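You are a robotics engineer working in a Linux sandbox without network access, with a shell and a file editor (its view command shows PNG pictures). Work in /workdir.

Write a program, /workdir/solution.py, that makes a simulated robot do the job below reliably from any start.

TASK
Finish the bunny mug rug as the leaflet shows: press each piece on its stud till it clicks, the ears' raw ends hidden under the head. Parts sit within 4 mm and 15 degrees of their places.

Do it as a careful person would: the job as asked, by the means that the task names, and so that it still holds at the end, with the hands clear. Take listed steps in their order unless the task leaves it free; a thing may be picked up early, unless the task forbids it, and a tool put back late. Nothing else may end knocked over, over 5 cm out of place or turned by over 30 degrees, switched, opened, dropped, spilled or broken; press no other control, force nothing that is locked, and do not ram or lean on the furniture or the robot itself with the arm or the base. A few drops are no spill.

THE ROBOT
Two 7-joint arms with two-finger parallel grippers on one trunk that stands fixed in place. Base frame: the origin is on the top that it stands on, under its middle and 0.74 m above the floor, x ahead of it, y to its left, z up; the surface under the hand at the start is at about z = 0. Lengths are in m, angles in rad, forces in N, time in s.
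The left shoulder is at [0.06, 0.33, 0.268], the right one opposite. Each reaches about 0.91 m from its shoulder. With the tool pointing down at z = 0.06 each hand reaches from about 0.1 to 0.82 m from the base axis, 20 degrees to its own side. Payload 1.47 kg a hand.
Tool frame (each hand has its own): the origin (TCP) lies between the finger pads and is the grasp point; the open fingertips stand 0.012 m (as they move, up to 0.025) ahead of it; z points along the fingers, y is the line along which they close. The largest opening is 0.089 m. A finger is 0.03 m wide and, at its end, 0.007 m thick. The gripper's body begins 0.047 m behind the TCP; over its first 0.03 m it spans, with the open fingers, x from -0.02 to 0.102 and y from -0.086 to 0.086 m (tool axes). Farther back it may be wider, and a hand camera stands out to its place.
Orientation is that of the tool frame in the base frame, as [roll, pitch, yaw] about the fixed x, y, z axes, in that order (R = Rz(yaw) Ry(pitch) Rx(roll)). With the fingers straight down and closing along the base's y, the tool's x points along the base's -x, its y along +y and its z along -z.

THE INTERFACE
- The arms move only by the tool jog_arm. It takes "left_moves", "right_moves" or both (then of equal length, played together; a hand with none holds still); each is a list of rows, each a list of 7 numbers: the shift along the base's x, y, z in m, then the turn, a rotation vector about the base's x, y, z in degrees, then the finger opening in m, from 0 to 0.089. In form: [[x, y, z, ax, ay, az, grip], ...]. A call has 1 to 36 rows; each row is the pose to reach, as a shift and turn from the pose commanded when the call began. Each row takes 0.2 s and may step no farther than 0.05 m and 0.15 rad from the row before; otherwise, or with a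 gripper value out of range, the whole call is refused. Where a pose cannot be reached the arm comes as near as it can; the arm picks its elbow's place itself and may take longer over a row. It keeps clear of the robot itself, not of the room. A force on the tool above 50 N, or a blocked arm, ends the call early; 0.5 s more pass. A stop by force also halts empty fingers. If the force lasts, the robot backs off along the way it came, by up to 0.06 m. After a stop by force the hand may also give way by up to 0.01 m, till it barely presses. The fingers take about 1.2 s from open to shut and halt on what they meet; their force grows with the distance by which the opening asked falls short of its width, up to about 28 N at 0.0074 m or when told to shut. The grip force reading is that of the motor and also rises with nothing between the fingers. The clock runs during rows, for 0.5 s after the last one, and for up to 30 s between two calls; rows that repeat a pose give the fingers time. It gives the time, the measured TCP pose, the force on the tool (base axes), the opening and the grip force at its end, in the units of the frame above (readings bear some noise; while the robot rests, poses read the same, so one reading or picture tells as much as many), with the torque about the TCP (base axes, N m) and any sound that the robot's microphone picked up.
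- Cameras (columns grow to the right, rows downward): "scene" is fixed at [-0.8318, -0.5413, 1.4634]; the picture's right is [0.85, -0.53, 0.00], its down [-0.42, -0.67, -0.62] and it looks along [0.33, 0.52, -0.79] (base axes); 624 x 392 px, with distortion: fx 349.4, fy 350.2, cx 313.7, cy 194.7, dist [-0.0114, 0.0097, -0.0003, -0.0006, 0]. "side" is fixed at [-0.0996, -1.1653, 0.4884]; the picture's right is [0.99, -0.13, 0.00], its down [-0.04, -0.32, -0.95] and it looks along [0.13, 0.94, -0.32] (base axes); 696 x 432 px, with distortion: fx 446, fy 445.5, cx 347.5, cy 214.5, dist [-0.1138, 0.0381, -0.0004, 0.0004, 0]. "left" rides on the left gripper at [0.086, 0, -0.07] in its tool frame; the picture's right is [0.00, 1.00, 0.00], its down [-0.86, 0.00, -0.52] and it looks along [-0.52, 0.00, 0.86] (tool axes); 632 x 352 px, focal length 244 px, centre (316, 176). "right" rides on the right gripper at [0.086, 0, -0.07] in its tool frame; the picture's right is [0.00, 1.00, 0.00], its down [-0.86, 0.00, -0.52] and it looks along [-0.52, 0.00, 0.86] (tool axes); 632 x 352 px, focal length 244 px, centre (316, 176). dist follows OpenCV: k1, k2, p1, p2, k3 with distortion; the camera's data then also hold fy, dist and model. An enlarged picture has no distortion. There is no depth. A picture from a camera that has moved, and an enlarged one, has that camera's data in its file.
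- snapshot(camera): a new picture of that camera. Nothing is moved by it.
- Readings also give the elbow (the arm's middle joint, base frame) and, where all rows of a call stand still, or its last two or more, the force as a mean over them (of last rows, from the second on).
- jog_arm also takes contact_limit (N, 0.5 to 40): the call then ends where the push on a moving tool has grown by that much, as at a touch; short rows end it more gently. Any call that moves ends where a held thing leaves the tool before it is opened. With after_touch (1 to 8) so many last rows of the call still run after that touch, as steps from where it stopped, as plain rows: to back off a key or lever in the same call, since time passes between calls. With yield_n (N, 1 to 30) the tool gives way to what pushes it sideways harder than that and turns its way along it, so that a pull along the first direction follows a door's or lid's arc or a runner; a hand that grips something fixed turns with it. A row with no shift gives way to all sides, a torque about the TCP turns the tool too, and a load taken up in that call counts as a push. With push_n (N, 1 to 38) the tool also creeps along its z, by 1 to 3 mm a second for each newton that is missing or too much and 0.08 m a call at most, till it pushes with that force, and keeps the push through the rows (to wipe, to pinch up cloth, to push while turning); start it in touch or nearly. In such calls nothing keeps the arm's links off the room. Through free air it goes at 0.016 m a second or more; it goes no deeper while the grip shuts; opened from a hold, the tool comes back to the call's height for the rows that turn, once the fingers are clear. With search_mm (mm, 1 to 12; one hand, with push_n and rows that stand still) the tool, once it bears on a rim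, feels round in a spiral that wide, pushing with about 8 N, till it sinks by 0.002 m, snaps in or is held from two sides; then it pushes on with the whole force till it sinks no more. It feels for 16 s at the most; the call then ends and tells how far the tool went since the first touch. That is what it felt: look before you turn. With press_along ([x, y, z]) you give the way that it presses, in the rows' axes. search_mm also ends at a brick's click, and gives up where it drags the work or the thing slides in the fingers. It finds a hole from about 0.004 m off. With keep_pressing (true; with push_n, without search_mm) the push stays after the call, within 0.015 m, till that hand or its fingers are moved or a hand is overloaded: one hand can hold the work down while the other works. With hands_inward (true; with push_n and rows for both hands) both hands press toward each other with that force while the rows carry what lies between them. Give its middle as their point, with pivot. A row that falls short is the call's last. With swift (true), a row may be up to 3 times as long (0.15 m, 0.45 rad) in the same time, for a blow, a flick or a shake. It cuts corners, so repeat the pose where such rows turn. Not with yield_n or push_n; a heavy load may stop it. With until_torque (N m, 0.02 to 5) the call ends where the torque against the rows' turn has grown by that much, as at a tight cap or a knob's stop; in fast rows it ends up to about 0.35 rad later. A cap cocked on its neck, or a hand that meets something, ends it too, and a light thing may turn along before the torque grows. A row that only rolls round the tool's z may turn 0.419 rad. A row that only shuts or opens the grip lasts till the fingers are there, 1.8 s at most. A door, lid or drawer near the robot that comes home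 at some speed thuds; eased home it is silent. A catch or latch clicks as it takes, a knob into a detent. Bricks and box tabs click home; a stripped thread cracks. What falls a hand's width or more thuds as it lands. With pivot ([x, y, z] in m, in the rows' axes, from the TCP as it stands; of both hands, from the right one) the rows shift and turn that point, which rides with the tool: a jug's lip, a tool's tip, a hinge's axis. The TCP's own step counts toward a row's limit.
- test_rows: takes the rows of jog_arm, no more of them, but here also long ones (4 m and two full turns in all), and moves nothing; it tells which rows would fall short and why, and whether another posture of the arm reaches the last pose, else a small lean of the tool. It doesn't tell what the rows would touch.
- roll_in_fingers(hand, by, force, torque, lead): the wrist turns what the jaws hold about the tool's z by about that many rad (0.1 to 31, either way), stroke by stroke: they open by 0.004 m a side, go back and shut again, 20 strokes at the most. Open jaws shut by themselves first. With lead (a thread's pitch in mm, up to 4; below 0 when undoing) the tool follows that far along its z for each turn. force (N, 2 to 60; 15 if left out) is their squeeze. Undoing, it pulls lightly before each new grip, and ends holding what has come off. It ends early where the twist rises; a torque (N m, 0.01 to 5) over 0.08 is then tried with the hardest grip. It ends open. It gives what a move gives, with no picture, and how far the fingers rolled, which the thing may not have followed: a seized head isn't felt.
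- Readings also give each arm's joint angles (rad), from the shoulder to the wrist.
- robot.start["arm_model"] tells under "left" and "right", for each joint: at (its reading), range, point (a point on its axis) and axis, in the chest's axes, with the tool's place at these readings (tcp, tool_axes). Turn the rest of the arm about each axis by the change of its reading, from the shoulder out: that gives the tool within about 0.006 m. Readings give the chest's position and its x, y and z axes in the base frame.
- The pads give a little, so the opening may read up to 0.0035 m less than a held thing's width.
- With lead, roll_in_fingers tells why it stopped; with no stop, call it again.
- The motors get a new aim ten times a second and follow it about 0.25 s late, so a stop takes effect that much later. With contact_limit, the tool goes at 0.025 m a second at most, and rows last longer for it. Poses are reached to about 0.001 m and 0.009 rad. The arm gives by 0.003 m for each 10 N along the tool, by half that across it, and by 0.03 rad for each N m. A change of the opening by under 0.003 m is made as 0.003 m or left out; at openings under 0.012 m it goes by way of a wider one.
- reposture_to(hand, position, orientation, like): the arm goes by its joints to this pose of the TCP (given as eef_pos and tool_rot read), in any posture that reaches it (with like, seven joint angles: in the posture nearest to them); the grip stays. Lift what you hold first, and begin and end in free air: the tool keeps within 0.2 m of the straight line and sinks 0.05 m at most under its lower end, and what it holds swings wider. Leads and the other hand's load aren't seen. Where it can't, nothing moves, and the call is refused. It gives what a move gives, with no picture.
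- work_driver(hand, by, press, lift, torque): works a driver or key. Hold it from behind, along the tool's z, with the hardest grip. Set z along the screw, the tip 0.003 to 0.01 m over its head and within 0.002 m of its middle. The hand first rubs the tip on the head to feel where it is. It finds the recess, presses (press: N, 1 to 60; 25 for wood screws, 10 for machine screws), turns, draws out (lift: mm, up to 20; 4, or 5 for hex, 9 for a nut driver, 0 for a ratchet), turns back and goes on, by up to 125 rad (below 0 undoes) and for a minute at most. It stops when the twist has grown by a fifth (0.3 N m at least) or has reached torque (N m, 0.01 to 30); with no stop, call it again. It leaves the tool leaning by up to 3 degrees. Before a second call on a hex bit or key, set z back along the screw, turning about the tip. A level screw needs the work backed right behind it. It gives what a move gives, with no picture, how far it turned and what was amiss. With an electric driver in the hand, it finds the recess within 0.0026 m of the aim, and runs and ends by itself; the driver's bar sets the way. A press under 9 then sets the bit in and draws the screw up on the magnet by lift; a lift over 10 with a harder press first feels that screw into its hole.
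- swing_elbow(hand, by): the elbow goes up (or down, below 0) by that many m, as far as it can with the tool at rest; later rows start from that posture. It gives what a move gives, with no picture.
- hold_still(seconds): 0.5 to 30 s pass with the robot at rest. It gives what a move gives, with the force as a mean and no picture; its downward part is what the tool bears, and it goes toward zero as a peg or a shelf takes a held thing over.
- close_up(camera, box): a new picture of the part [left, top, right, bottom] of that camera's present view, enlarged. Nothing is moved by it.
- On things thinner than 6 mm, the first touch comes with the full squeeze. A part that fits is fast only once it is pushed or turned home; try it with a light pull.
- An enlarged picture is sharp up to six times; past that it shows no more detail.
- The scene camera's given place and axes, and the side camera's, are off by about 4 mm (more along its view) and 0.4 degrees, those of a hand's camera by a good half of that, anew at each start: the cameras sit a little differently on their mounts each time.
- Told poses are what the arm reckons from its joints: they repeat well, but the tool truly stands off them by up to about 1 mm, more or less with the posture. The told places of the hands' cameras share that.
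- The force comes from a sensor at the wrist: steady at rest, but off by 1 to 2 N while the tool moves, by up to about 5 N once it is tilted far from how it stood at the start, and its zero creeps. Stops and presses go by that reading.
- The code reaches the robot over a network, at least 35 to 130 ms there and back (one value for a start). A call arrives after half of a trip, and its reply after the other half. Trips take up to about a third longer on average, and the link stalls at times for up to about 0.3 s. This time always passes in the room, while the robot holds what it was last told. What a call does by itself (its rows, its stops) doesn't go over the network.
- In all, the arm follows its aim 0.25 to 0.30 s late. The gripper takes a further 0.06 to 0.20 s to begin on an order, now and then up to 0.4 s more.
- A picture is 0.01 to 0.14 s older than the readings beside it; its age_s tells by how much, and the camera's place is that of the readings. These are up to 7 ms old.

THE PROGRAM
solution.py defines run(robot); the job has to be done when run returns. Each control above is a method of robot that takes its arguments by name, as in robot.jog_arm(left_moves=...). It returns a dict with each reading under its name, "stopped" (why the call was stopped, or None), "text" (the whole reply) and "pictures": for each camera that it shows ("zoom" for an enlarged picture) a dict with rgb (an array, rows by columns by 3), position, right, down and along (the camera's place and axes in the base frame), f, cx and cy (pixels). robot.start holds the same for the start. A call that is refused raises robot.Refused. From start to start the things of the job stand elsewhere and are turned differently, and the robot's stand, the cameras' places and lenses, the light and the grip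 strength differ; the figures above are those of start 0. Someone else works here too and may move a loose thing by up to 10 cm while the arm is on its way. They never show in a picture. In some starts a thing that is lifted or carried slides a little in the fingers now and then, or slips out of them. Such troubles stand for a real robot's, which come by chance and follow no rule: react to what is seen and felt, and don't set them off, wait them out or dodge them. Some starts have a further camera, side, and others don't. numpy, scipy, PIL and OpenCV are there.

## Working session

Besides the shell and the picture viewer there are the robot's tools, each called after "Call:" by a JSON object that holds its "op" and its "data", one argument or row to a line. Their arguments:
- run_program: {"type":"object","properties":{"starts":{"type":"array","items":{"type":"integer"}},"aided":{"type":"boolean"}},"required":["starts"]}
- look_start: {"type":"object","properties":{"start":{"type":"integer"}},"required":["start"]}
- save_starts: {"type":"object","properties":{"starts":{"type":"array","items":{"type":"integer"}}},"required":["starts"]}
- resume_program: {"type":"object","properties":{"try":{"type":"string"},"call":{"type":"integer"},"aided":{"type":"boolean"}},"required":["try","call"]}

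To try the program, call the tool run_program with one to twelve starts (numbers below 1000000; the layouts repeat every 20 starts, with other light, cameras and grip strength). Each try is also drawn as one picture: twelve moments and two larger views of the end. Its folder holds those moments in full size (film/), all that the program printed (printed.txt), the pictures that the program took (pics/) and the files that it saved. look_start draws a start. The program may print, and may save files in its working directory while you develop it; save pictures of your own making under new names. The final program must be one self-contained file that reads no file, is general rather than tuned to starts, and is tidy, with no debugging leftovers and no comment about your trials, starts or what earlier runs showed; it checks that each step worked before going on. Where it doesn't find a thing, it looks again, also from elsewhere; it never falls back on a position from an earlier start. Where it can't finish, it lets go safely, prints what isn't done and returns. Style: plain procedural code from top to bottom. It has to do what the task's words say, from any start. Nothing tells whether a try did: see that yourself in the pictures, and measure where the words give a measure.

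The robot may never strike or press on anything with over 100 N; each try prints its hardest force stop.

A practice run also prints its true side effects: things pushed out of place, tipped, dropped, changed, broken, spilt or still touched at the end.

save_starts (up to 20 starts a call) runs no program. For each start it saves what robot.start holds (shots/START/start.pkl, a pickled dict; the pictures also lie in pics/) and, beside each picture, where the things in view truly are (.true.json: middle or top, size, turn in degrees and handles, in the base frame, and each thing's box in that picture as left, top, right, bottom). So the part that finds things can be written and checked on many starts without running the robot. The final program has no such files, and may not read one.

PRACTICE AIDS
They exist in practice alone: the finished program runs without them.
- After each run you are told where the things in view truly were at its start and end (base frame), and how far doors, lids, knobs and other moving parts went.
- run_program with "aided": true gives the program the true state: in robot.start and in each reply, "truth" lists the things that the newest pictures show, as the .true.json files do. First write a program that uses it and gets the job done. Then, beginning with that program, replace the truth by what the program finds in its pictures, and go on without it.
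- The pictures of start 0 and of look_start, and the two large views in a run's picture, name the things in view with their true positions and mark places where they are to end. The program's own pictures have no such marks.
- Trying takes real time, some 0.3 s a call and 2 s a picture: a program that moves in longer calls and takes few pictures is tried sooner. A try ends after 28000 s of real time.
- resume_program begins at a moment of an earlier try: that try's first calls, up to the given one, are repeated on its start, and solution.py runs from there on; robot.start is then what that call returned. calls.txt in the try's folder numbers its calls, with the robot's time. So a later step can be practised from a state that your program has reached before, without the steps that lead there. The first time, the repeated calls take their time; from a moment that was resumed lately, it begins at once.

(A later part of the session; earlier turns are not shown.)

Call:
{"op": "run_program", "data": {
  "starts": [300,301,302,303,304,305,306,307,308,309]
}}

```text
start 300: the program ran to its end; ended at 931 s after 569 calls; force stops 0; side effects: none; picture: runs/037_start300/film.png
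truly, at the start (base frame, m): padded floral ear middle [0.346, 0.32, 0.008], turned 81.0 degrees; padded floral ear middle [0.25, -0.36, 0.008], turned -135.0 degrees; felt paw middle [0.237, 0.078, 0.008], turned -52.0 degrees; felt paw middle [0.244, -0.227, 0.008], turned -134.0 degrees; dotted bow middle [0.306, 0.221, 0.008], turned 98.0 degrees; felt carrot middle [0.455, -0.411, 0.008], turned 101.0 degrees; felt bunny head middle [0.205, 0.17, 0.01], turned 79.0 degrees; button eye middle [0.503, -0.267, 0.008], turned 88.0 degrees; button eye middle [0.199, -0.085, 0.008], turned 29.0 degrees; button nose middle [0.517, -0.371, 0.008], turned -160.0 degrees; bunny mug rug middle [0.387, -0.03, 0.014], turned -90.0 degrees; teal class mat middle [0.382, -0.03, 0.002], turned -90.0 degrees; leaflet middle [0.677, -0.03, 0.133], turned -90.0 degrees
truly, at the end (base frame, m): padded floral ear middle [0.444, 0.055, 0.015], turned -91.0 degrees; padded floral ear middle [0.444, 0.013, 0.015], turned -90.0 degrees; felt paw middle [0.316, 0.081, 0.015], turned -90.0 degrees; felt paw middle [0.315, -0.011, 0.015], turned -90.0 degrees; dotted bow middle [0.315, 0.035, 0.015], turned -91.0 degrees; felt carrot middle [0.42, -0.039, 0.015], turned -92.0 degrees; felt bunny head middle [0.363, 0.035, 0.028], turned -90.0 degrees; button eye middle [0.371, 0.016, 0.036], turned 88.0 degrees; button eye middle [0.371, 0.054, 0.036], turned 119.0 degrees; button nose middle [0.356, 0.035, 0.036], turned -71.0 degrees; red fabric middle [0.314, -0.573, 0.021], its own corners [[0.376, -0.625, 0.014], [0.322, -0.479, 0.003], [0.314, -0.615, 0.045], [0.292, -0.732, 0.001]], 20% lying open
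Every piece has clicked. Not seen in place: none

start 301: the program ran to its end; ended at 927 s after 606 calls; force stops 0; side effects: none; picture: runs/037_start301/film.png
truly, at the start (base frame, m): padded floral ear middle [0.456, 0.261, 0.008], turned -168.0 degrees; padded floral ear middle [0.236, -0.334, 0.008], turned 167.0 degrees; felt paw middle [0.282, 0.278, 0.008], turned -175.0 degrees; felt paw middle [0.204, -0.129, 0.008], turned -64.0 degrees; dotted bow middle [0.239, 0.027, 0.008], turned 53.0 degrees; felt carrot middle [0.33, -0.359, 0.008], turned -143.0 degrees; felt bunny head middle [0.212, 0.157, 0.01], turned 158.0 degrees; button eye middle [0.149, -0.248, 0.005], turned 134.0 degrees; button eye middle [0.256, -0.117, 0.008], turned 128.0 degrees; button nose middle [0.456, -0.383, 0.008], turned 121.0 degrees; bunny mug rug middle [0.387, -0.03, 0.014], turned -90.0 degrees; teal class mat middle [0.382, -0.03, 0.002], turned -90.0 degrees; leaflet middle [0.677, -0.03, 0.133], turned -90.0 degrees
truly, at the end (base frame, m): padded floral ear middle [0.442, 0.051, 0.015], turned -91.0 degrees; padded floral ear middle [0.442, 0.008, 0.015], turned -92.0 degrees; felt paw middle [0.313, 0.077, 0.015], turned -91.0 degrees; felt paw middle [0.313, -0.015, 0.015], turned -89.0 degrees; dotted bow middle [0.313, 0.031, 0.015], turned 90.0 degrees; felt carrot middle [0.419, -0.044, 0.015], turned -87.0 degrees; felt bunny head middle [0.361, 0.03, 0.028], turned -90.0 degrees; button eye middle [0.369, 0.011, 0.036], turned -81.0 degrees; button eye middle [0.369, 0.049, 0.036], turned -143.0 degrees; button nose middle [0.354, 0.03, 0.036], turned 29.0 degrees; red fabric middle [0.314, -0.573, 0.021], its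 own corners [[0.376, -0.625, 0.014], [0.322, -0.479, 0.003], [0.314, -0.615, 0.045], [0.292, -0.732, 0.001]], 20% lying open
Every piece has clicked. Not seen in place: none

start 302: the program ran to its end; ended at 876 s after 558 calls; force stops 0; side effects: none; picture: runs/037_start302/film.png
truly, at the start (base frame, m): padded floral ear middle [0.421, 0.132, 0.008], turned -82.0 degrees; padded floral ear middle [0.435, -0.307, 0.008], turned -104.0 degrees; felt paw middle [0.523, 0.173, 0.008], turned 46.0 degrees; felt paw middle [0.268, -0.416, 0.008], turned -116.0 degrees; dotted bow middle [0.174, 0.023, 0.005], turned 87.0 degrees; felt carrot middle [0.301, -0.294, 0.008], turned -62.0 degrees; felt bunny head middle [0.288, 0.182, 0.01], turned 88.0 degrees; button nose middle [0.483, -0.405, 0.008], turned -105.0 degrees; bunny mug rug middle [0.387, -0.08, 0.014], turned -90.0 degrees; teal class mat middle [0.382, -0.08, 0.002], turned -90.0 degrees; leaflet middle [0.677, -0.08, 0.133], turned -90.0 degrees
truly, at the end (base frame, m): padded floral ear middle [0.441, 0.005, 0.015], turned -90.0 degrees; padded floral ear middle [0.441, -0.038, 0.015], turned -91.0 degrees; felt paw middle [0.312, 0.031, 0.015], turned -90.0 degrees; felt paw middle [0.312, -0.061, 0.015], turned -91.0 degrees; dotted bow middle [0.312, -0.015, 0.015], turned 90.0 degrees; felt carrot middle [0.417, -0.09, 0.015], turned -91.0 degrees; felt bunny head middle [0.36, -0.015, 0.028], turned -90.0 degrees; button eye middle [0.368, -0.034, 0.036], turned -89.0 degrees; button eye middle [0.368, 0.004, 0.036], turned -94.0 degrees; button nose middle [0.353, -0.015, 0.036], turned -14.0 degrees; red fabric middle [0.314, -0.623, 0.021], its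 own corners [[0.376, -0.675, 0.014], [0.322, -0.529, 0.003], [0.314, -0.665, 0.045], [0.292, -0.782, 0.001]], 20% lying open
Every piece has clicked. Not seen in place: none

start 303: the program ran to its end; ended at 707 s after 455 calls; force stops 0; side effects: none; picture: runs/037_start303/film.png
truly, at the start (base frame, m): padded floral ear middle [0.42, 0.182, 0.008], turned -82.0 degrees; padded floral ear middle [0.479, -0.348, 0.008], turned 145.0 degrees; felt paw middle [0.209, 0.218, 0.008], turned 97.0 degrees; felt paw middle [0.266, -0.418, 0.007], turned -47.0 degrees; dotted bow middle [0.517, 0.29, 0.008], turned -116.0 degrees; felt carrot middle [0.272, -0.317, 0.008], turned -5.0 degrees; felt bunny head middle [0.218, 0.11, 0.01], turned -155.0 degrees; button eye middle [0.548, -0.077, 0.008], turned 75.0 degrees; bunny mug rug middle [0.387, -0.03, 0.014], turned -90.0 degrees; teal class mat middle [0.382, -0.03, 0.002], turned -90.0 degrees; leaflet middle [0.677, -0.03, 0.133], turned -90.0 degrees
truly, at the end (base frame, m): padded floral ear middle [0.441, 0.058, 0.015], turned -90.0 degrees; padded floral ear middle [0.441, 0.016, 0.015], turned -90.0 degrees; felt paw middle [0.312, 0.083, 0.015], turned -89.0 degrees; felt paw middle [0.312, -0.009, 0.015], turned -90.0 degrees; dotted bow middle [0.312, 0.037, 0.015], turned 90.0 degrees; felt carrot middle [0.417, -0.037, 0.015], turned -90.0 degrees; felt bunny head middle [0.36, 0.037, 0.028], turned -91.0 degrees; button eye middle [0.368, 0.056, 0.036], turned 118.0 degrees; button eye middle [0.367, 0.018, 0.036], turned 76.0 degrees; button nose middle [0.353, 0.037, 0.036], turned 42.0 degrees; red fabric middle [0.314, -0.573, 0.021], its own corners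 [[0.376, -0.625, 0.014], [0.322, -0.479, 0.003], [0.314, -0.615, 0.045], [0.292, -0.732, 0.001]], 20% lying open
Every piece has clicked. Not seen in place: none

start 304: the program ran to its end; ended at 696 s after 454 calls; force stops 0; side effects: none; picture: runs/037_start304/film.png
truly, at the start (base frame, m): padded floral ear middle [0.252, 0.079, 0.008], turned -121.0 degrees; padded floral ear middle [0.236, -0.386, 0.008], turned 10.0 degrees; felt paw middle [0.487, 0.096, 0.008], turned -85.0 degrees; felt paw middle [0.513, -0.493, 0.008], turned -167.0 degrees; dotted bow middle [0.488, 0.16, 0.008], turned -166.0 degrees; felt carrot middle [0.327, -0.514, 0.008], turned -43.0 degrees; felt bunny head middle [0.226, -0.053, 0.01], turned -70.0 degrees; button eye middle [0.394, -0.345, 0.008], turned -11.0 degrees; button eye middle [0.234, -0.146, 0.008], turned 65.0 degrees; button nose middle [0.24, -0.473, 0.008], turned 93.0 degrees; bunny mug rug middle [0.387, -0.18, 0.014], turned -90.0 degrees; teal class mat middle [0.382, -0.18, 0.002], turned -90.0 degrees; leaflet middle [0.677, -0.18, 0.133], turned -90.0 degrees
truly, at the end (base frame, m): padded floral ear middle [0.439, -0.095, 0.015], turned -93.0 degrees; padded floral ear middle [0.439, -0.135, 0.015], turned -91.0 degrees; felt paw middle [0.311, -0.067, 0.015], turned -91.0 degrees; felt paw middle [0.31, -0.159, 0.015], turned -90.0 degrees; dotted bow middle [0.31, -0.113, 0.015], turned -90.0 degrees; felt carrot middle [0.416, -0.188, 0.015], turned -87.0 degrees; felt bunny head middle [0.358, -0.113, 0.028], turned -91.0 degrees; button eye middle [0.366, -0.132, 0.036], turned -11.0 degrees; button eye middle [0.367, -0.094, 0.036], turned 153.0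 degrees; button nose middle [0.351, -0.113, 0.036], turned 122.0 degrees; red fabric middle [0.314, -0.723, 0.021], its own corners [[0.376, -0.775, 0.014], [0.322, -0.629, 0.003], [0.315, -0.765, 0.045], [0.292, -0.882, 0.001]], 20% lying open
Every piece has clicked. Not seen in place: none

start 305: the program ran to its end; ended at 887 s after 572 calls; force stops 0; side effects: none; picture: runs/037_start305/film.png
truly, at the start (base frame, m): padded floral ear middle [0.402, 0.404, 0.008], turned -86.0 degrees; padded floral ear middle [0.37, -0.19, 0.008], turned -145.0 degrees; felt paw middle [0.252, 0.154, 0.008], turned -88.0 degrees; felt paw middle [0.238, -0.079, 0.008], turned -153.0 degrees; dotted bow middle [0.513, 0.292, 0.008], turned 152.0 degrees; felt carrot middle [0.204, -0.283, 0.008], turned -56.0 degrees; felt bunny head middle [0.206, 0.254, 0.01], turned 49.0 degrees; button eye middle [0.254, -0.336, 0.008], turned 46.0 degrees; button eye middle [0.355, -0.325, 0.008], turned 90.0 degrees; button nose middle [0.52, -0.32, 0.008], turned -178.0 degrees; leaflet middle [0.677, 0.02, 0.133], turned -90.0 degrees; bunny mug rug middle [0.387, 0.02, 0.014], turned -90.0 degrees; teal class mat middle [0.382, 0.02, 0.002], turned -90.0 degrees
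truly, at the end (base frame, m): padded floral ear middle [0.44, 0.105, 0.015], turned -90.0 degrees; padded floral ear middle [0.44, 0.063, 0.015], turned -89.0 degrees; felt paw middle [0.311, 0.13, 0.015], turned -90.0 degrees; felt paw middle [0.311, 0.038, 0.015], turned -89.0 degrees; dotted bow middle [0.311, 0.084, 0.015], turned -90.0 degrees; felt carrot middle [0.416, 0.01, 0.015], turned -91.0 degrees; felt bunny head middle [0.359, 0.084, 0.028], turned -89.0 degrees; button eye middle [0.367, 0.065, 0.036], turned 139.0 degrees; button eye middle [0.366, 0.103, 0.036], turned 179.0 degrees; button nose middle [0.352, 0.084, 0.036], turned 93.0 degrees; red fabric middle [0.314, -0.523, 0.021], its own corners [[0.376, -0.575, 0.014], [0.322, -0.429, 0.003], [0.314, -0.565, 0.045], [0.292, -0.682, 0.001]], 20% lying open
Every piece has clicked. Not seen in place: none

start 306: the program ran to its end; ended at 1012 s after 622 calls; force stops 0; side effects: none; picture: runs/037_start306/film.png
truly, at the start (base frame, m): padded floral ear middle [0.487, 0.295, 0.008], turned 42.0 degrees; padded floral ear middle [0.514, -0.264, 0.008], turned -22.0 degrees; felt paw middle [0.371, 0.376, 0.008], turned 66.0 degrees; dotted bow middle [0.262, 0.328, 0.008], turned 7.0 degrees; felt carrot middle [0.2, -0.095, 0.009], turned 48.0 degrees; felt bunny head middle [0.33, 0.24, 0.01], turned 29.0 degrees; leaflet middle [0.677, 0.02, 0.133], turned -90.0 degrees; bunny mug rug middle [0.387, 0.02, 0.014], turned -90.0 degrees; teal class mat middle [0.382, 0.02, 0.002], turned -90.0 degrees
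truly, at the end (base frame, m): padded floral ear middle [0.44, 0.102, 0.015], turned -90.0 degrees; padded floral ear middle [0.44, 0.06, 0.015], turned -91.0 degrees; felt paw middle [0.311, 0.127, 0.015], turned -90.0 degrees; felt paw middle [0.311, 0.035, 0.015], turned -90.0 degrees; dotted bow middle [0.311, 0.081, 0.015], turned -89.0 degrees; felt carrot middle [0.416, 0.007, 0.015], turned -89.0 degrees; felt bunny head middle [0.359, 0.081, 0.028], turned -91.0 degrees; button eye middle [0.367, 0.1, 0.036], turned 43.0 degrees; button eye middle [0.367, 0.062, 0.036], turned -90.0 degrees; button nose middle [0.352, 0.081, 0.036], turned -180.0 degrees; red fabric middle [0.314, -0.523, 0.021], its own corners [[0.376, -0.575, 0.014], [0.322, -0.429, 0.003], [0.314, -0.565, 0.045], [0.292, -0.682, 0.001]], 20% lying open
Every piece has clicked. Not seen in place: none

start 307: the program ran to its end; ended at 764 s after 527 calls; force stops 0; side effects: none; picture: runs/037_start307/film.png
truly, at the start (base frame, m): padded floral ear middle [0.414, 0.111, 0.008], turned -103.0 degrees; padded floral ear middle [0.167, -0.11, 0.008], turned 132.0 degrees; felt paw middle [0.3, 0.223, 0.008], turned 136.0 degrees; felt paw middle [0.36, -0.512, 0.005], turned 144.0 degrees; dotted bow middle [0.486, 0.209, 0.008], turned 135.0 degrees; felt carrot middle [0.242, -0.461, 0.008], turned -89.0 degrees; felt bunny head middle [0.194, 0.166, 0.01], turned 166.0 degrees; button eye middle [0.458, -0.32, 0.008], turned 128.0 degrees; button eye middle [0.5, -0.186, 0.008], turned -112.0 degrees; button nose middle [0.255, -0.327, 0.008], turned 100.0 degrees; bunny mug rug middle [0.337, -0.08, 0.014], turned -90.0 degrees; teal class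 mat middle [0.332, -0.08, 0.002], turned -90.0 degrees; leaflet middle [0.627, -0.08, 0.133], turned -90.0 degrees
truly, at the end (base frame, m): padded floral ear middle [0.39, 0.0, 0.015], turned -90.0 degrees; padded floral ear middle [0.39, -0.044, 0.015], turned -91.0 degrees; felt paw middle [0.261, 0.024, 0.015], turned -90.0 degrees; felt paw middle [0.261, -0.068, 0.015], turned -89.0 degrees; dotted bow middle [0.261, -0.022, 0.015], turned -90.0 degrees; felt carrot middle [0.366, -0.096, 0.015], turned -89.0 degrees; felt bunny head middle [0.309, -0.022, 0.028], turned -90.0 degrees; button eye middle [0.317, -0.041, 0.036], turned 125.0 degrees; button eye middle [0.317, -0.003, 0.036], turned -113.0 degrees; button nose middle [0.302, -0.022, 0.036], turned 11.0 degrees; red fabric middle [0.264, -0.623, 0.021], its own corners [[0.326, -0.675, 0.014], [0.272, -0.529, 0.003], [0.264, -0.665, 0.045], [0.242, -0.782, 0.001]], 20% lying open
Every piece has clicked. Not seen in place: none

start 308: the program ran to its end; ended at 775 s after 512 calls; force stops 0; side effects: none; picture: runs/037_start308/film.png
truly, at the start (base frame, m): padded floral ear middle [0.491, 0.224, 0.008], turned -110.0 degrees; padded floral ear middle [0.38, -0.345, 0.008], turned 60.0 degrees; felt paw middle [0.519, 0.361, 0.008], turned -11.0 degrees; felt paw middle [0.202, -0.186, 0.008], turned -47.0 degrees; dotted bow middle [0.19, 0.246, 0.008], turned 144.0 degrees; felt carrot middle [0.256, -0.355, 0.008], turned 26.0 degrees; felt bunny head middle [0.216, -0.003, 0.01], turned 78.0 degrees; button eye middle [0.23, 0.118, 0.008], turned -23.0 degrees; button eye middle [0.448, -0.273, 0.008], turned 142.0 degrees; button nose middle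 [0.533, -0.256, 0.008], turned -39.0 degrees; bunny mug rug middle [0.387, 0.02, 0.014], turned -90.0 degrees; teal class mat middle [0.382, 0.02, 0.002], turned -90.0 degrees; leaflet middle [0.677, 0.02, 0.133], turned -90.0 degrees
truly, at the end (base frame, m): padded floral ear middle [0.441, 0.105, 0.015], turned -90.0 degrees; padded floral ear middle [0.441, 0.064, 0.015], turned -89.0 degrees; felt paw middle [0.312, 0.13, 0.015], turned -90.0 degrees; felt paw middle [0.312, 0.038, 0.015], turned -90.0 degrees; dotted bow middle [0.312, 0.084, 0.015], turned -90.0 degrees; felt carrot middle [0.418, 0.01, 0.015], turned -91.0 degrees; felt bunny head middle [0.36, 0.084, 0.028], turned -90.0 degrees; button eye middle [0.368, 0.103, 0.036], turned 66.0 degrees; button eye middle [0.368, 0.065, 0.036], turned 142.0 degrees; button nose middle [0.353, 0.084, 0.036], turned -129.0 degrees; red fabric middle [0.314, -0.523, 0.021], its own corners [[0.376, -0.575, 0.014], [0.322, -0.429, 0.003], [0.314, -0.565, 0.045], [0.292, -0.682, 0.001]], 20% lying open
Every piece has clicked. Not seen in place: none

start 309: the program ran to its end; ended at 834 s after 508 calls; force stops 0; side effects: none; picture: runs/037_start309/film.png
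truly, at the start (base frame, m): padded floral ear middle [0.424, 0.107, 0.008], turned -72.0 degrees; padded floral ear middle [0.428, -0.387, 0.008], turned 158.0 degrees; felt paw middle [0.523, 0.248, 0.008], turned 67.0 degrees; felt paw middle [0.209, -0.166, 0.008], turned -151.0 degrees; dotted bow middle [0.538, -0.043, 0.008], turned -2.0 degrees; felt carrot middle [0.274, -0.446, 0.008], turned 127.0 degrees; felt bunny head middle [0.427, 0.271, 0.01], turned -153.0 degrees; button eye middle [0.533, -0.101, 0.008], turned 64.0 degrees; button eye middle [0.236, -0.332, 0.008], turned 175.0 degrees; button nose middle [0.265, -0.327, 0.008], turned 91.0 degrees; bunny mug rug middle [0.387, -0.08, 0.014], turned -90.0 degrees; teal class mat middle [0.382, -0.08, 0.002], turned -90.0 degrees; leaflet middle [0.679, -0.071, 0.133], turned -89.0 degrees
truly, at the end (base frame, m): padded floral ear middle [0.438, 0.002, 0.015], turned -90.0 degrees; padded floral ear middle [0.438, -0.04, 0.015], turned -90.0 degrees; felt paw middle [0.309, -0.066, 0.015], turned -90.0 degrees; felt paw middle [0.309, 0.026, 0.015], turned -90.0 degrees; dotted bow middle [0.309, -0.02, 0.015], turned -89.0 degrees; felt carrot middle [0.415, -0.093, 0.015], turned -89.0 degrees; felt bunny head middle [0.357, -0.019, 0.028], turned -90.0 degrees; button eye middle [0.365, 0.0, 0.036], turned 64.0 degrees; button eye middle [0.365, -0.038, 0.036], turned 175.0 degrees; button nose middle [0.35, -0.019, 0.036], turned -178.0 degrees; red fabric middle [0.314, -0.623, 0.021], its own corners [[0.376, -0.675, 0.014], [0.322, -0.529, 0.003], [0.314, -0.665, 0.045], [0.292, -0.782, 0.001]], 20% lying open
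Every piece has clicked. Not seen in place: none
```

```bash
cd /workdir && ls runs/037_start300 && head -c 1500 runs/037_start300/calls.txt && echo && for d in runs/037_start30*; do echo $d $(wc -l < $d/calls.txt) left_tool=$(grep -c "left the tool" $d/calls.txt) thud=$(grep -ci "thud" $d/calls.txt) snap=$(grep -ci "snap[^s]" $d/calls.txt); done; cat odd | head -40
```

```text
calls.txt
film
film.png
pics
printed.txt
solution.py
1 7.8 s jog_arm
2 9.1 s jog_arm
3 11.8 s jog_arm
4 19.6 s jog_arm
5 21.3 s jog_arm
6 22.6 s jog_arm
7 22.7 s close_up
8 22.9 s close_up
9 25.6 s jog_arm
10 26.9 s swing_elbow
11 28.2 s jog_arm
12 28.4 s close_up
13 28.5 s close_up
14 31.2 s jog_arm
15 32.1 s swing_elbow
16 33.4 s jog_arm
17 33.6 s close_up
18 33.7 s close_up
19 38.8 s jog_arm
20 40.1 s jog_arm
21 42.5 s jog_arm
22 45.0 s jog_arm
23 50.1 s jog_arm
24 51.4 s jog_arm
25 51.5 s close_up
26 51.7 s close_up
27 54.3 s jog_arm
28 55.6 s swing_elbow
29 56.9 s jog_arm
30 57.0 s close_up
31 57.2 s close_up
32 59.9 s jog_arm
33 60.8 s swing_elbow
34 62.1 s jog_arm
35 62.2 s close_up
36 62.4 s close_up
37 97.5 s jog_arm
38 98.8 s jog_arm
39 101.4 s jog_arm
40 103.9 s jog_arm
41 109.0 s jog_arm
42 110.2 s jog_arm
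43 110.3 s close_up
44 114.2 s jog_arm
45 115.5 s jog_arm
46 115.7 s close_up
47 119.5 s jog_arm
48 120.8 s jog_arm
49 121.0 s close_up
50 128.9 s jog_arm
51 130.3 s jog_arm
52 131.3 s swing_elbow
53 132.6 s jog_arm
54 132.7 s close_up
55 138.8 s jog_arm
56 139.8 s swing_elbow
57 141.0 s jog_arm
58 141.2 s close_up
59 143.4 s jog_arm
60 146.1 s jog_arm
61 147.8 s jog_arm
62 147.9 s close_up
63 149.4 s jog_arm
64 150.5 s jog_arm
65 156.4 s jog_arm
66 157.4 s swing_elbow
67 158.7 s jog_arm
68 158.8 s close_up
69 159.0 s close_up
70 160.8 s jog_arm
71 160.9 s close_up
72 161.2 s close_up
73 162.8 s jog_arm
74 164.8 s jog_arm
75 166.3 s jog_arm
76 167.8 s jog_arm
77 169.1 s jog_arm
78 169.2 s close_up
79 169.5 s close
runs/037_start300 569 left_tool=0 thud=0 snap=0
runs/037_start301 606 left_tool=0 thud=0 snap=0
runs/037_start302 558 left_tool=0 thud=0 snap=0
runs/037_start303 455 left_tool=0 thud=0 snap=0
runs/037_start304 454 left_tool=0 thud=0 snap=0
runs/037_start305 572 left_tool=0 thud=0 snap=0
runs/037_start306 622 left_tool=0 thud=0 snap=0
runs/037_start307 527 left_tool=0 thud=0 snap=0
runs/037_start308 512 left_tool=0 thud=0 snap=0
runs/037_start309 508 left_tool=0 thud=0 snap=0
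#!/usr/bin/env python3
# prints only what is unusual in a run's log
import sys,re
for run in sys.argv[1:]:
    print('==',run); step=''
    L=[re.sub(r'\s+',' ',l).strip().replace('[ ','[').replace(' ]',']') for l in open(f'/workdir/runs/{run}/log.txt')]
    prev=''
    for l in L:
        w=l.split()
        if len(w)<2 or not w[0].isdigit(): print(l[:150]); continue
        k=w[1]; show=False
        if k=='STEP': step=' '.join(w[2:]); continue
        if k=='SURVEY': show=int(w[0])>45; l=' '.join(w[:3])+' '+l.split(']')[-1]
        elif k in('locate','see','seat'):
            m=re.search(r'\bm (\d+)',l); d=re.search(r'\[([^\]]*)\]',l)
            show='None' in l or 'LOW' in l or (m and int(m.group(1))<50) or (k=='see' and max(abs(float(x)) for x in d.group(1).split()[:2])>1.75)
        elif k=='grasp': show='SHIFT' in l
        elif k=='lower': z=float(re.search(r'\[([^\]]*)\]',l).group(1).split()[2]); show=z>5.5
        elif k in('pick','press_home'): show='False' in l
        elif k=='cal': show='False' in l or int(w[-1])<60
        elif k=='press': f=eval(l[l.index('['):]); show=max(f)>27
        elif k=='!': show=not re.search(r"! None \['heard: snap'\]$",l) and not (prev=='lower' and step=='head' or step=='head' and 'left the tool' in l and "w30" in last)
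        elif k=='put': show=True
        elif k!='->': show=True
        if k=='lower': last=l
        if show: print(f'[{step}]',l[:150].replace('; the commanded pose is now the measured one',''))
        prev=k
```

View /workdir/runs/037_start306/film.png

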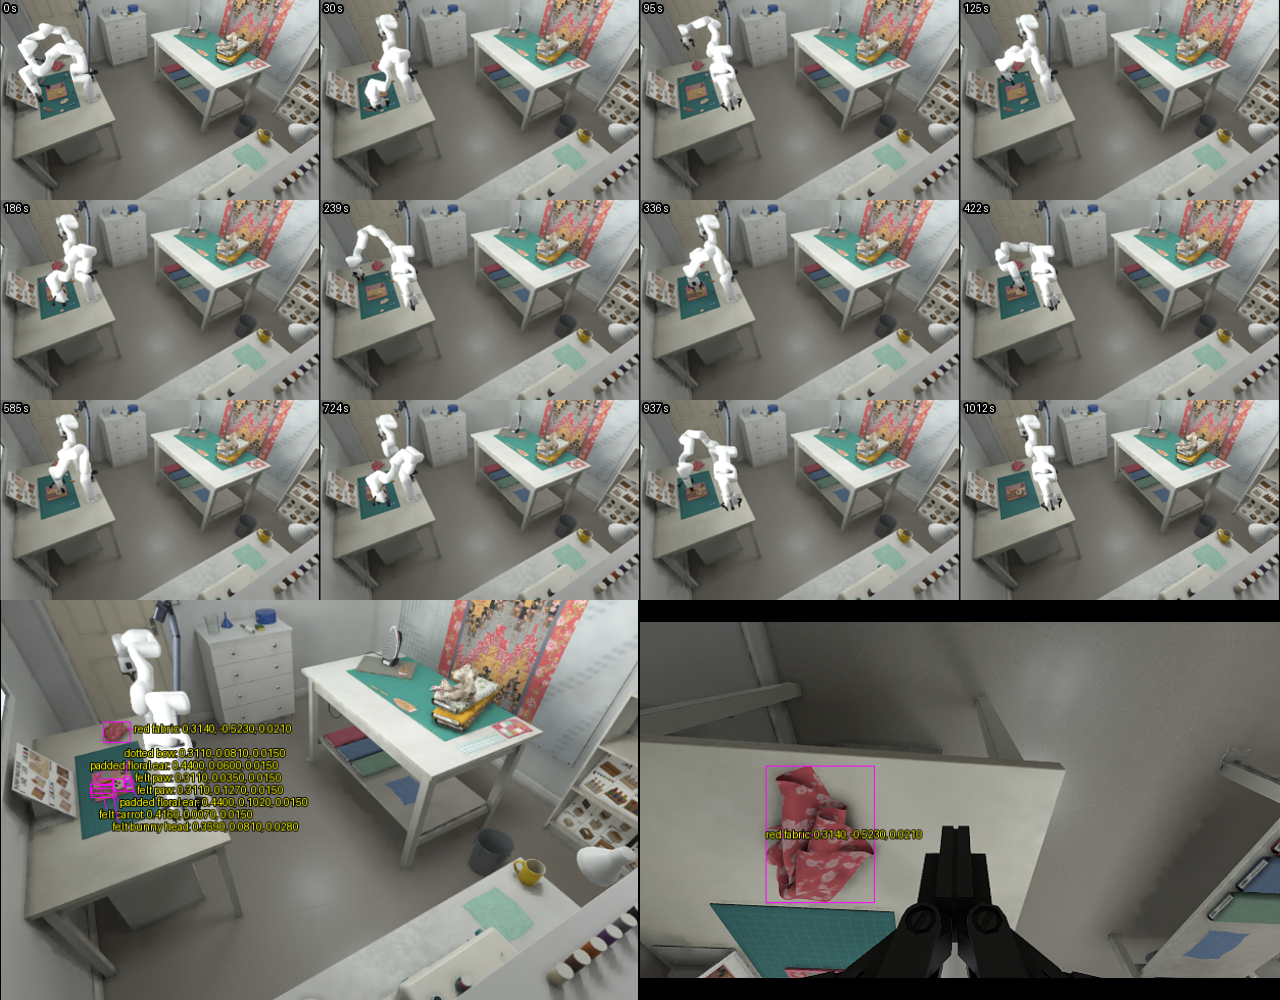

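```bash
cd /workdir && cat > dev/endcheck.py <<'EOF'
import numpy as np
# end truth of run 037 (mm, deg): ears, paws, bow, carrot, head, eyes, nose
E={300:[(444,55,15,-91),(444,13,15,-90),(316,81,15,-90),(315,-11,15,-90),(315,35,15,-91),(420,-39,15,-92),(363,35,28,-90),(371,54,36),(371,16,36),(356,35,36)],
301:[(442,51,15,-91),(442,8,15,-92),(313,77,15,-91),(313,-15,15,-89),(313,31,15,-90),(419,-44,15,-87),(361,30,28,-90),(369,49,36),(369,11,36),(354,30,36)],
302:[(441,5,15,-90),(441,-38,15,-91),(312,31,15,-90),(312,-61,15,-91),(312,-15,15,-90),(417,-90,15,-91),(360,-15,28,-90),(368,4,36),(368,-34,36),(353,-15,36)],
303:[(441,58,15,-90),(441,16,15,-90),(312,83,15,-89),(312,-9,15,-90),(312,37,15,-90),(417,-37,15,-90),(360,37,28,-91),(368,56,36),(367,18,36),(353,37,36)],
304:[(439,-95,15,-93),(439,-135,15,-91),(311,-67,15,-91),(310,-159,15,-90),(310,-113,15,-90),(416,-188,15,-87),(358,-113,28,-91),(367,-94,36),(366,-132,36),(351,-113,36)],
305:[(440,105,15,-90),(440,63,15,-89),(311,130,15,-90),(311,38,15,-89),(311,84,15,-90),(416,10,15,-91),(359,84,28,-89),(366,103,36),(367,65,36),(352,84,36)],
306:[(440,102,15,-90),(440,60,15,-91),(311,127,15,-90),(311,35,15,-90),(311,81,15,-89),(416,7,15,-89),(359,81,28,-91),(367,100,36),(367,62,36),(352,81,36)],
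307:[(390,0,15,-90),(390,-44,15,-91),(261,24,15,-90),(261,-68,15,-89),(261,-22,15,-90),(366,-96,15,-89),(309,-22,28,-90),(317,-3,36),(317,-41,36),(302,-22,36)],
308:[(441,105,15,-90),(441,64,15,-89),(312,130,15,-90),(312,38,15,-90),(312,84,15,-90),(418,10,15,-91),(360,84,28,-90),(368,103,36),(368,65,36),(353,84,36)],
309:[(438,2,15,-90),(438,-40,15,-90),(309,26,15,-90),(309,-66,15,-90),(309,-20,15,-89),(415,-93,15,-89),(357,-19,28,-90),(365,0,36),(365,-38,36),(350,-19,36)]}
R0={300:(387,-30),301:(387,-30),302:(387,-80),303:(387,-30),304:(387,-180),305:(387,20),306:(387,20),307:(337,-80),308:(387,20),309:(387,-80)}
N=np.array([(53,82.8,15),(53,41,15),(-75.6,107.7,15),(-75.6,16.1,15),(-75.6,61.9,15),(30.4,-11.9,15),(-27.8,61.9,28),(-20,80.8,36),(-20,43,36),(-34.9,61.9,36)])
for s,e in E.items():
    P=np.array([p[:3] for p in e],float); k=[2,3,4,5,6]
    a=N[k,:2]-N[k,:2].mean(0); b=P[k,:2]-P[k,:2].mean(0)
    t=np.arctan2((a[:,0]*b[:,1]-a[:,1]*b[:,0]).sum(),(a*b).sum()); R=np.array([[np.cos(t),-np.sin(t)],[np.sin(t),np.cos(t)]])
    o=P[k,:2].mean(0)-R@N[k,:2].mean(0)
    d=np.linalg.norm(np.c_[P[:,:2]-(N[:,:2]@R.T+o),P[:,2]-N[:,2]],axis=1)
    print(s,'worst mm %.1f'%d.max(),'worst deg %.1f'%max(abs(p[3]+90-np.degrees(t)) for p in e[:7]),'rug moved',np.round(o-R0[s],1),'%.1f deg'%np.degrees(t))
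EOF
python dev/endcheck.py; ls runs/037_start300/pics | tail -30; cat runs/037_start300/pics/$(ls runs/037_start300/pics | grep json | tail -1)
```

```text
300 worst mm 0.7 worst deg 1.5 rug moved [3.3 2.7] -0.5 deg
301 worst mm 1.1 worst deg 3.4 rug moved [ 1.3 -1.6] -0.4 deg
302 worst mm 1.2 worst deg 0.5 rug moved [0.  2.5] -0.5 deg
303 worst mm 0.7 worst deg 1.3 rug moved [0.2 4.9] -0.3 deg
304 worst mm 1.8 worst deg 3.5 rug moved [-1.6  4.5] -0.5 deg
305 worst mm 0.7 worst deg 1.3 rug moved [-0.8  1.9] -0.3 deg
306 worst mm 0.7 worst deg 1.3 rug moved [-0.8 -1.1] -0.3 deg
307 worst mm 1.6 worst deg 1.3 rug moved [-0.8 -4.1] -0.3 deg
308 worst mm 1.1 worst deg 1.1 rug moved [0.6 2. ] -0.1 deg
309 worst mm 0.8 worst deg 0.8 rug moved [-2.2 -1.3] 0.2 deg
580_zoom.json
580_zoom.png
581_zoom.json
581_zoom.png
587_zoom.json
587_zoom.png
588_zoom.json
588_zoom.png
603_zoom.json
603_zoom.png
604_zoom.json
604_zoom.png
605_zoom.json
605_zoom.png
606_zoom.json
606_zoom.png
607_zoom.json
607_zoom.png
608_zoom.json
608_zoom.png
609_zoom.json
609_zoom.png
610_zoom.json
610_zoom.png
611_zoom.json
611_zoom.png
612_zoom.json
612_zoom.png
613_zoom.json
613_zoom.png
{"position": [0.3613, 0.0346, 0.1896], "right": [1.0, -0.0003, 0.0018], "down": [-0.0006, -0.9804, 0.1972], "along": [0.0016, -0.1972, -0.9804], "f": 676.8, "cx": 504.5, "cy": 316.0, "age_s": 0.111}
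```

```bash
cd /workdir && cat > dev/sheet.py <<'EOF'
import glob,json,re,sys,numpy as np,cv2
tiles=[]
for d in sorted(glob.glob('runs/037_start*')):
    f=sorted(glob.glob(d+'/pics/*_zoom.png'),key=lambda p:int(re.findall(r'(\d+)_zoom',p)[0]))
    z=[json.load(open(p[:-3]+'json'))['position'][2] for p in f]
    sv=[int(re.findall(r'(\d+)_zoom',p)[0]) for p,h in zip(f,z) if h>0.30]
    print(d,'surveys',len(sv)/12,sv[::12],'pics',len(f))
    im=cv2.imread(f[-8]); im=cv2.imread(f[-11]); h,w=im.shape[:2]
    im=cv2.resize(im[int(h*.05):int(h*.95),int(w*.22):int(w*.78)],(380,380),interpolation=cv2.INTER_AREA)
    cv2.putText(im,d[-3:],(5,22),0,0.8,(0,0,0),2); tiles.append(im)
cv2.imwrite('dev/ends.png',np.vstack([np.hstack(tiles[:5]),np.hstack(tiles[5:])]))
EOF
python dev/sheet.py
```

```text
runs/037_start300 surveys 2.0 [9, 443] pics 133
runs/037_start301 surveys 1.0 [8] pics 138
runs/037_start302 surveys 2.0 [9, 81] pics 131
runs/037_start303 surveys 1.0 [9] pics 113
runs/037_start304 surveys 2.0 [10, 120] pics 122
runs/037_start305 surveys 2.0 [9, 372] pics 136
runs/037_start306 surveys 2.0 [9, 426] pics 148
runs/037_start307 surveys 1.0 [8] pics 125
runs/037_start308 surveys 1.0 [9] pics 118
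runs/037_start309 surveys 1.0 [10] pics 118
```

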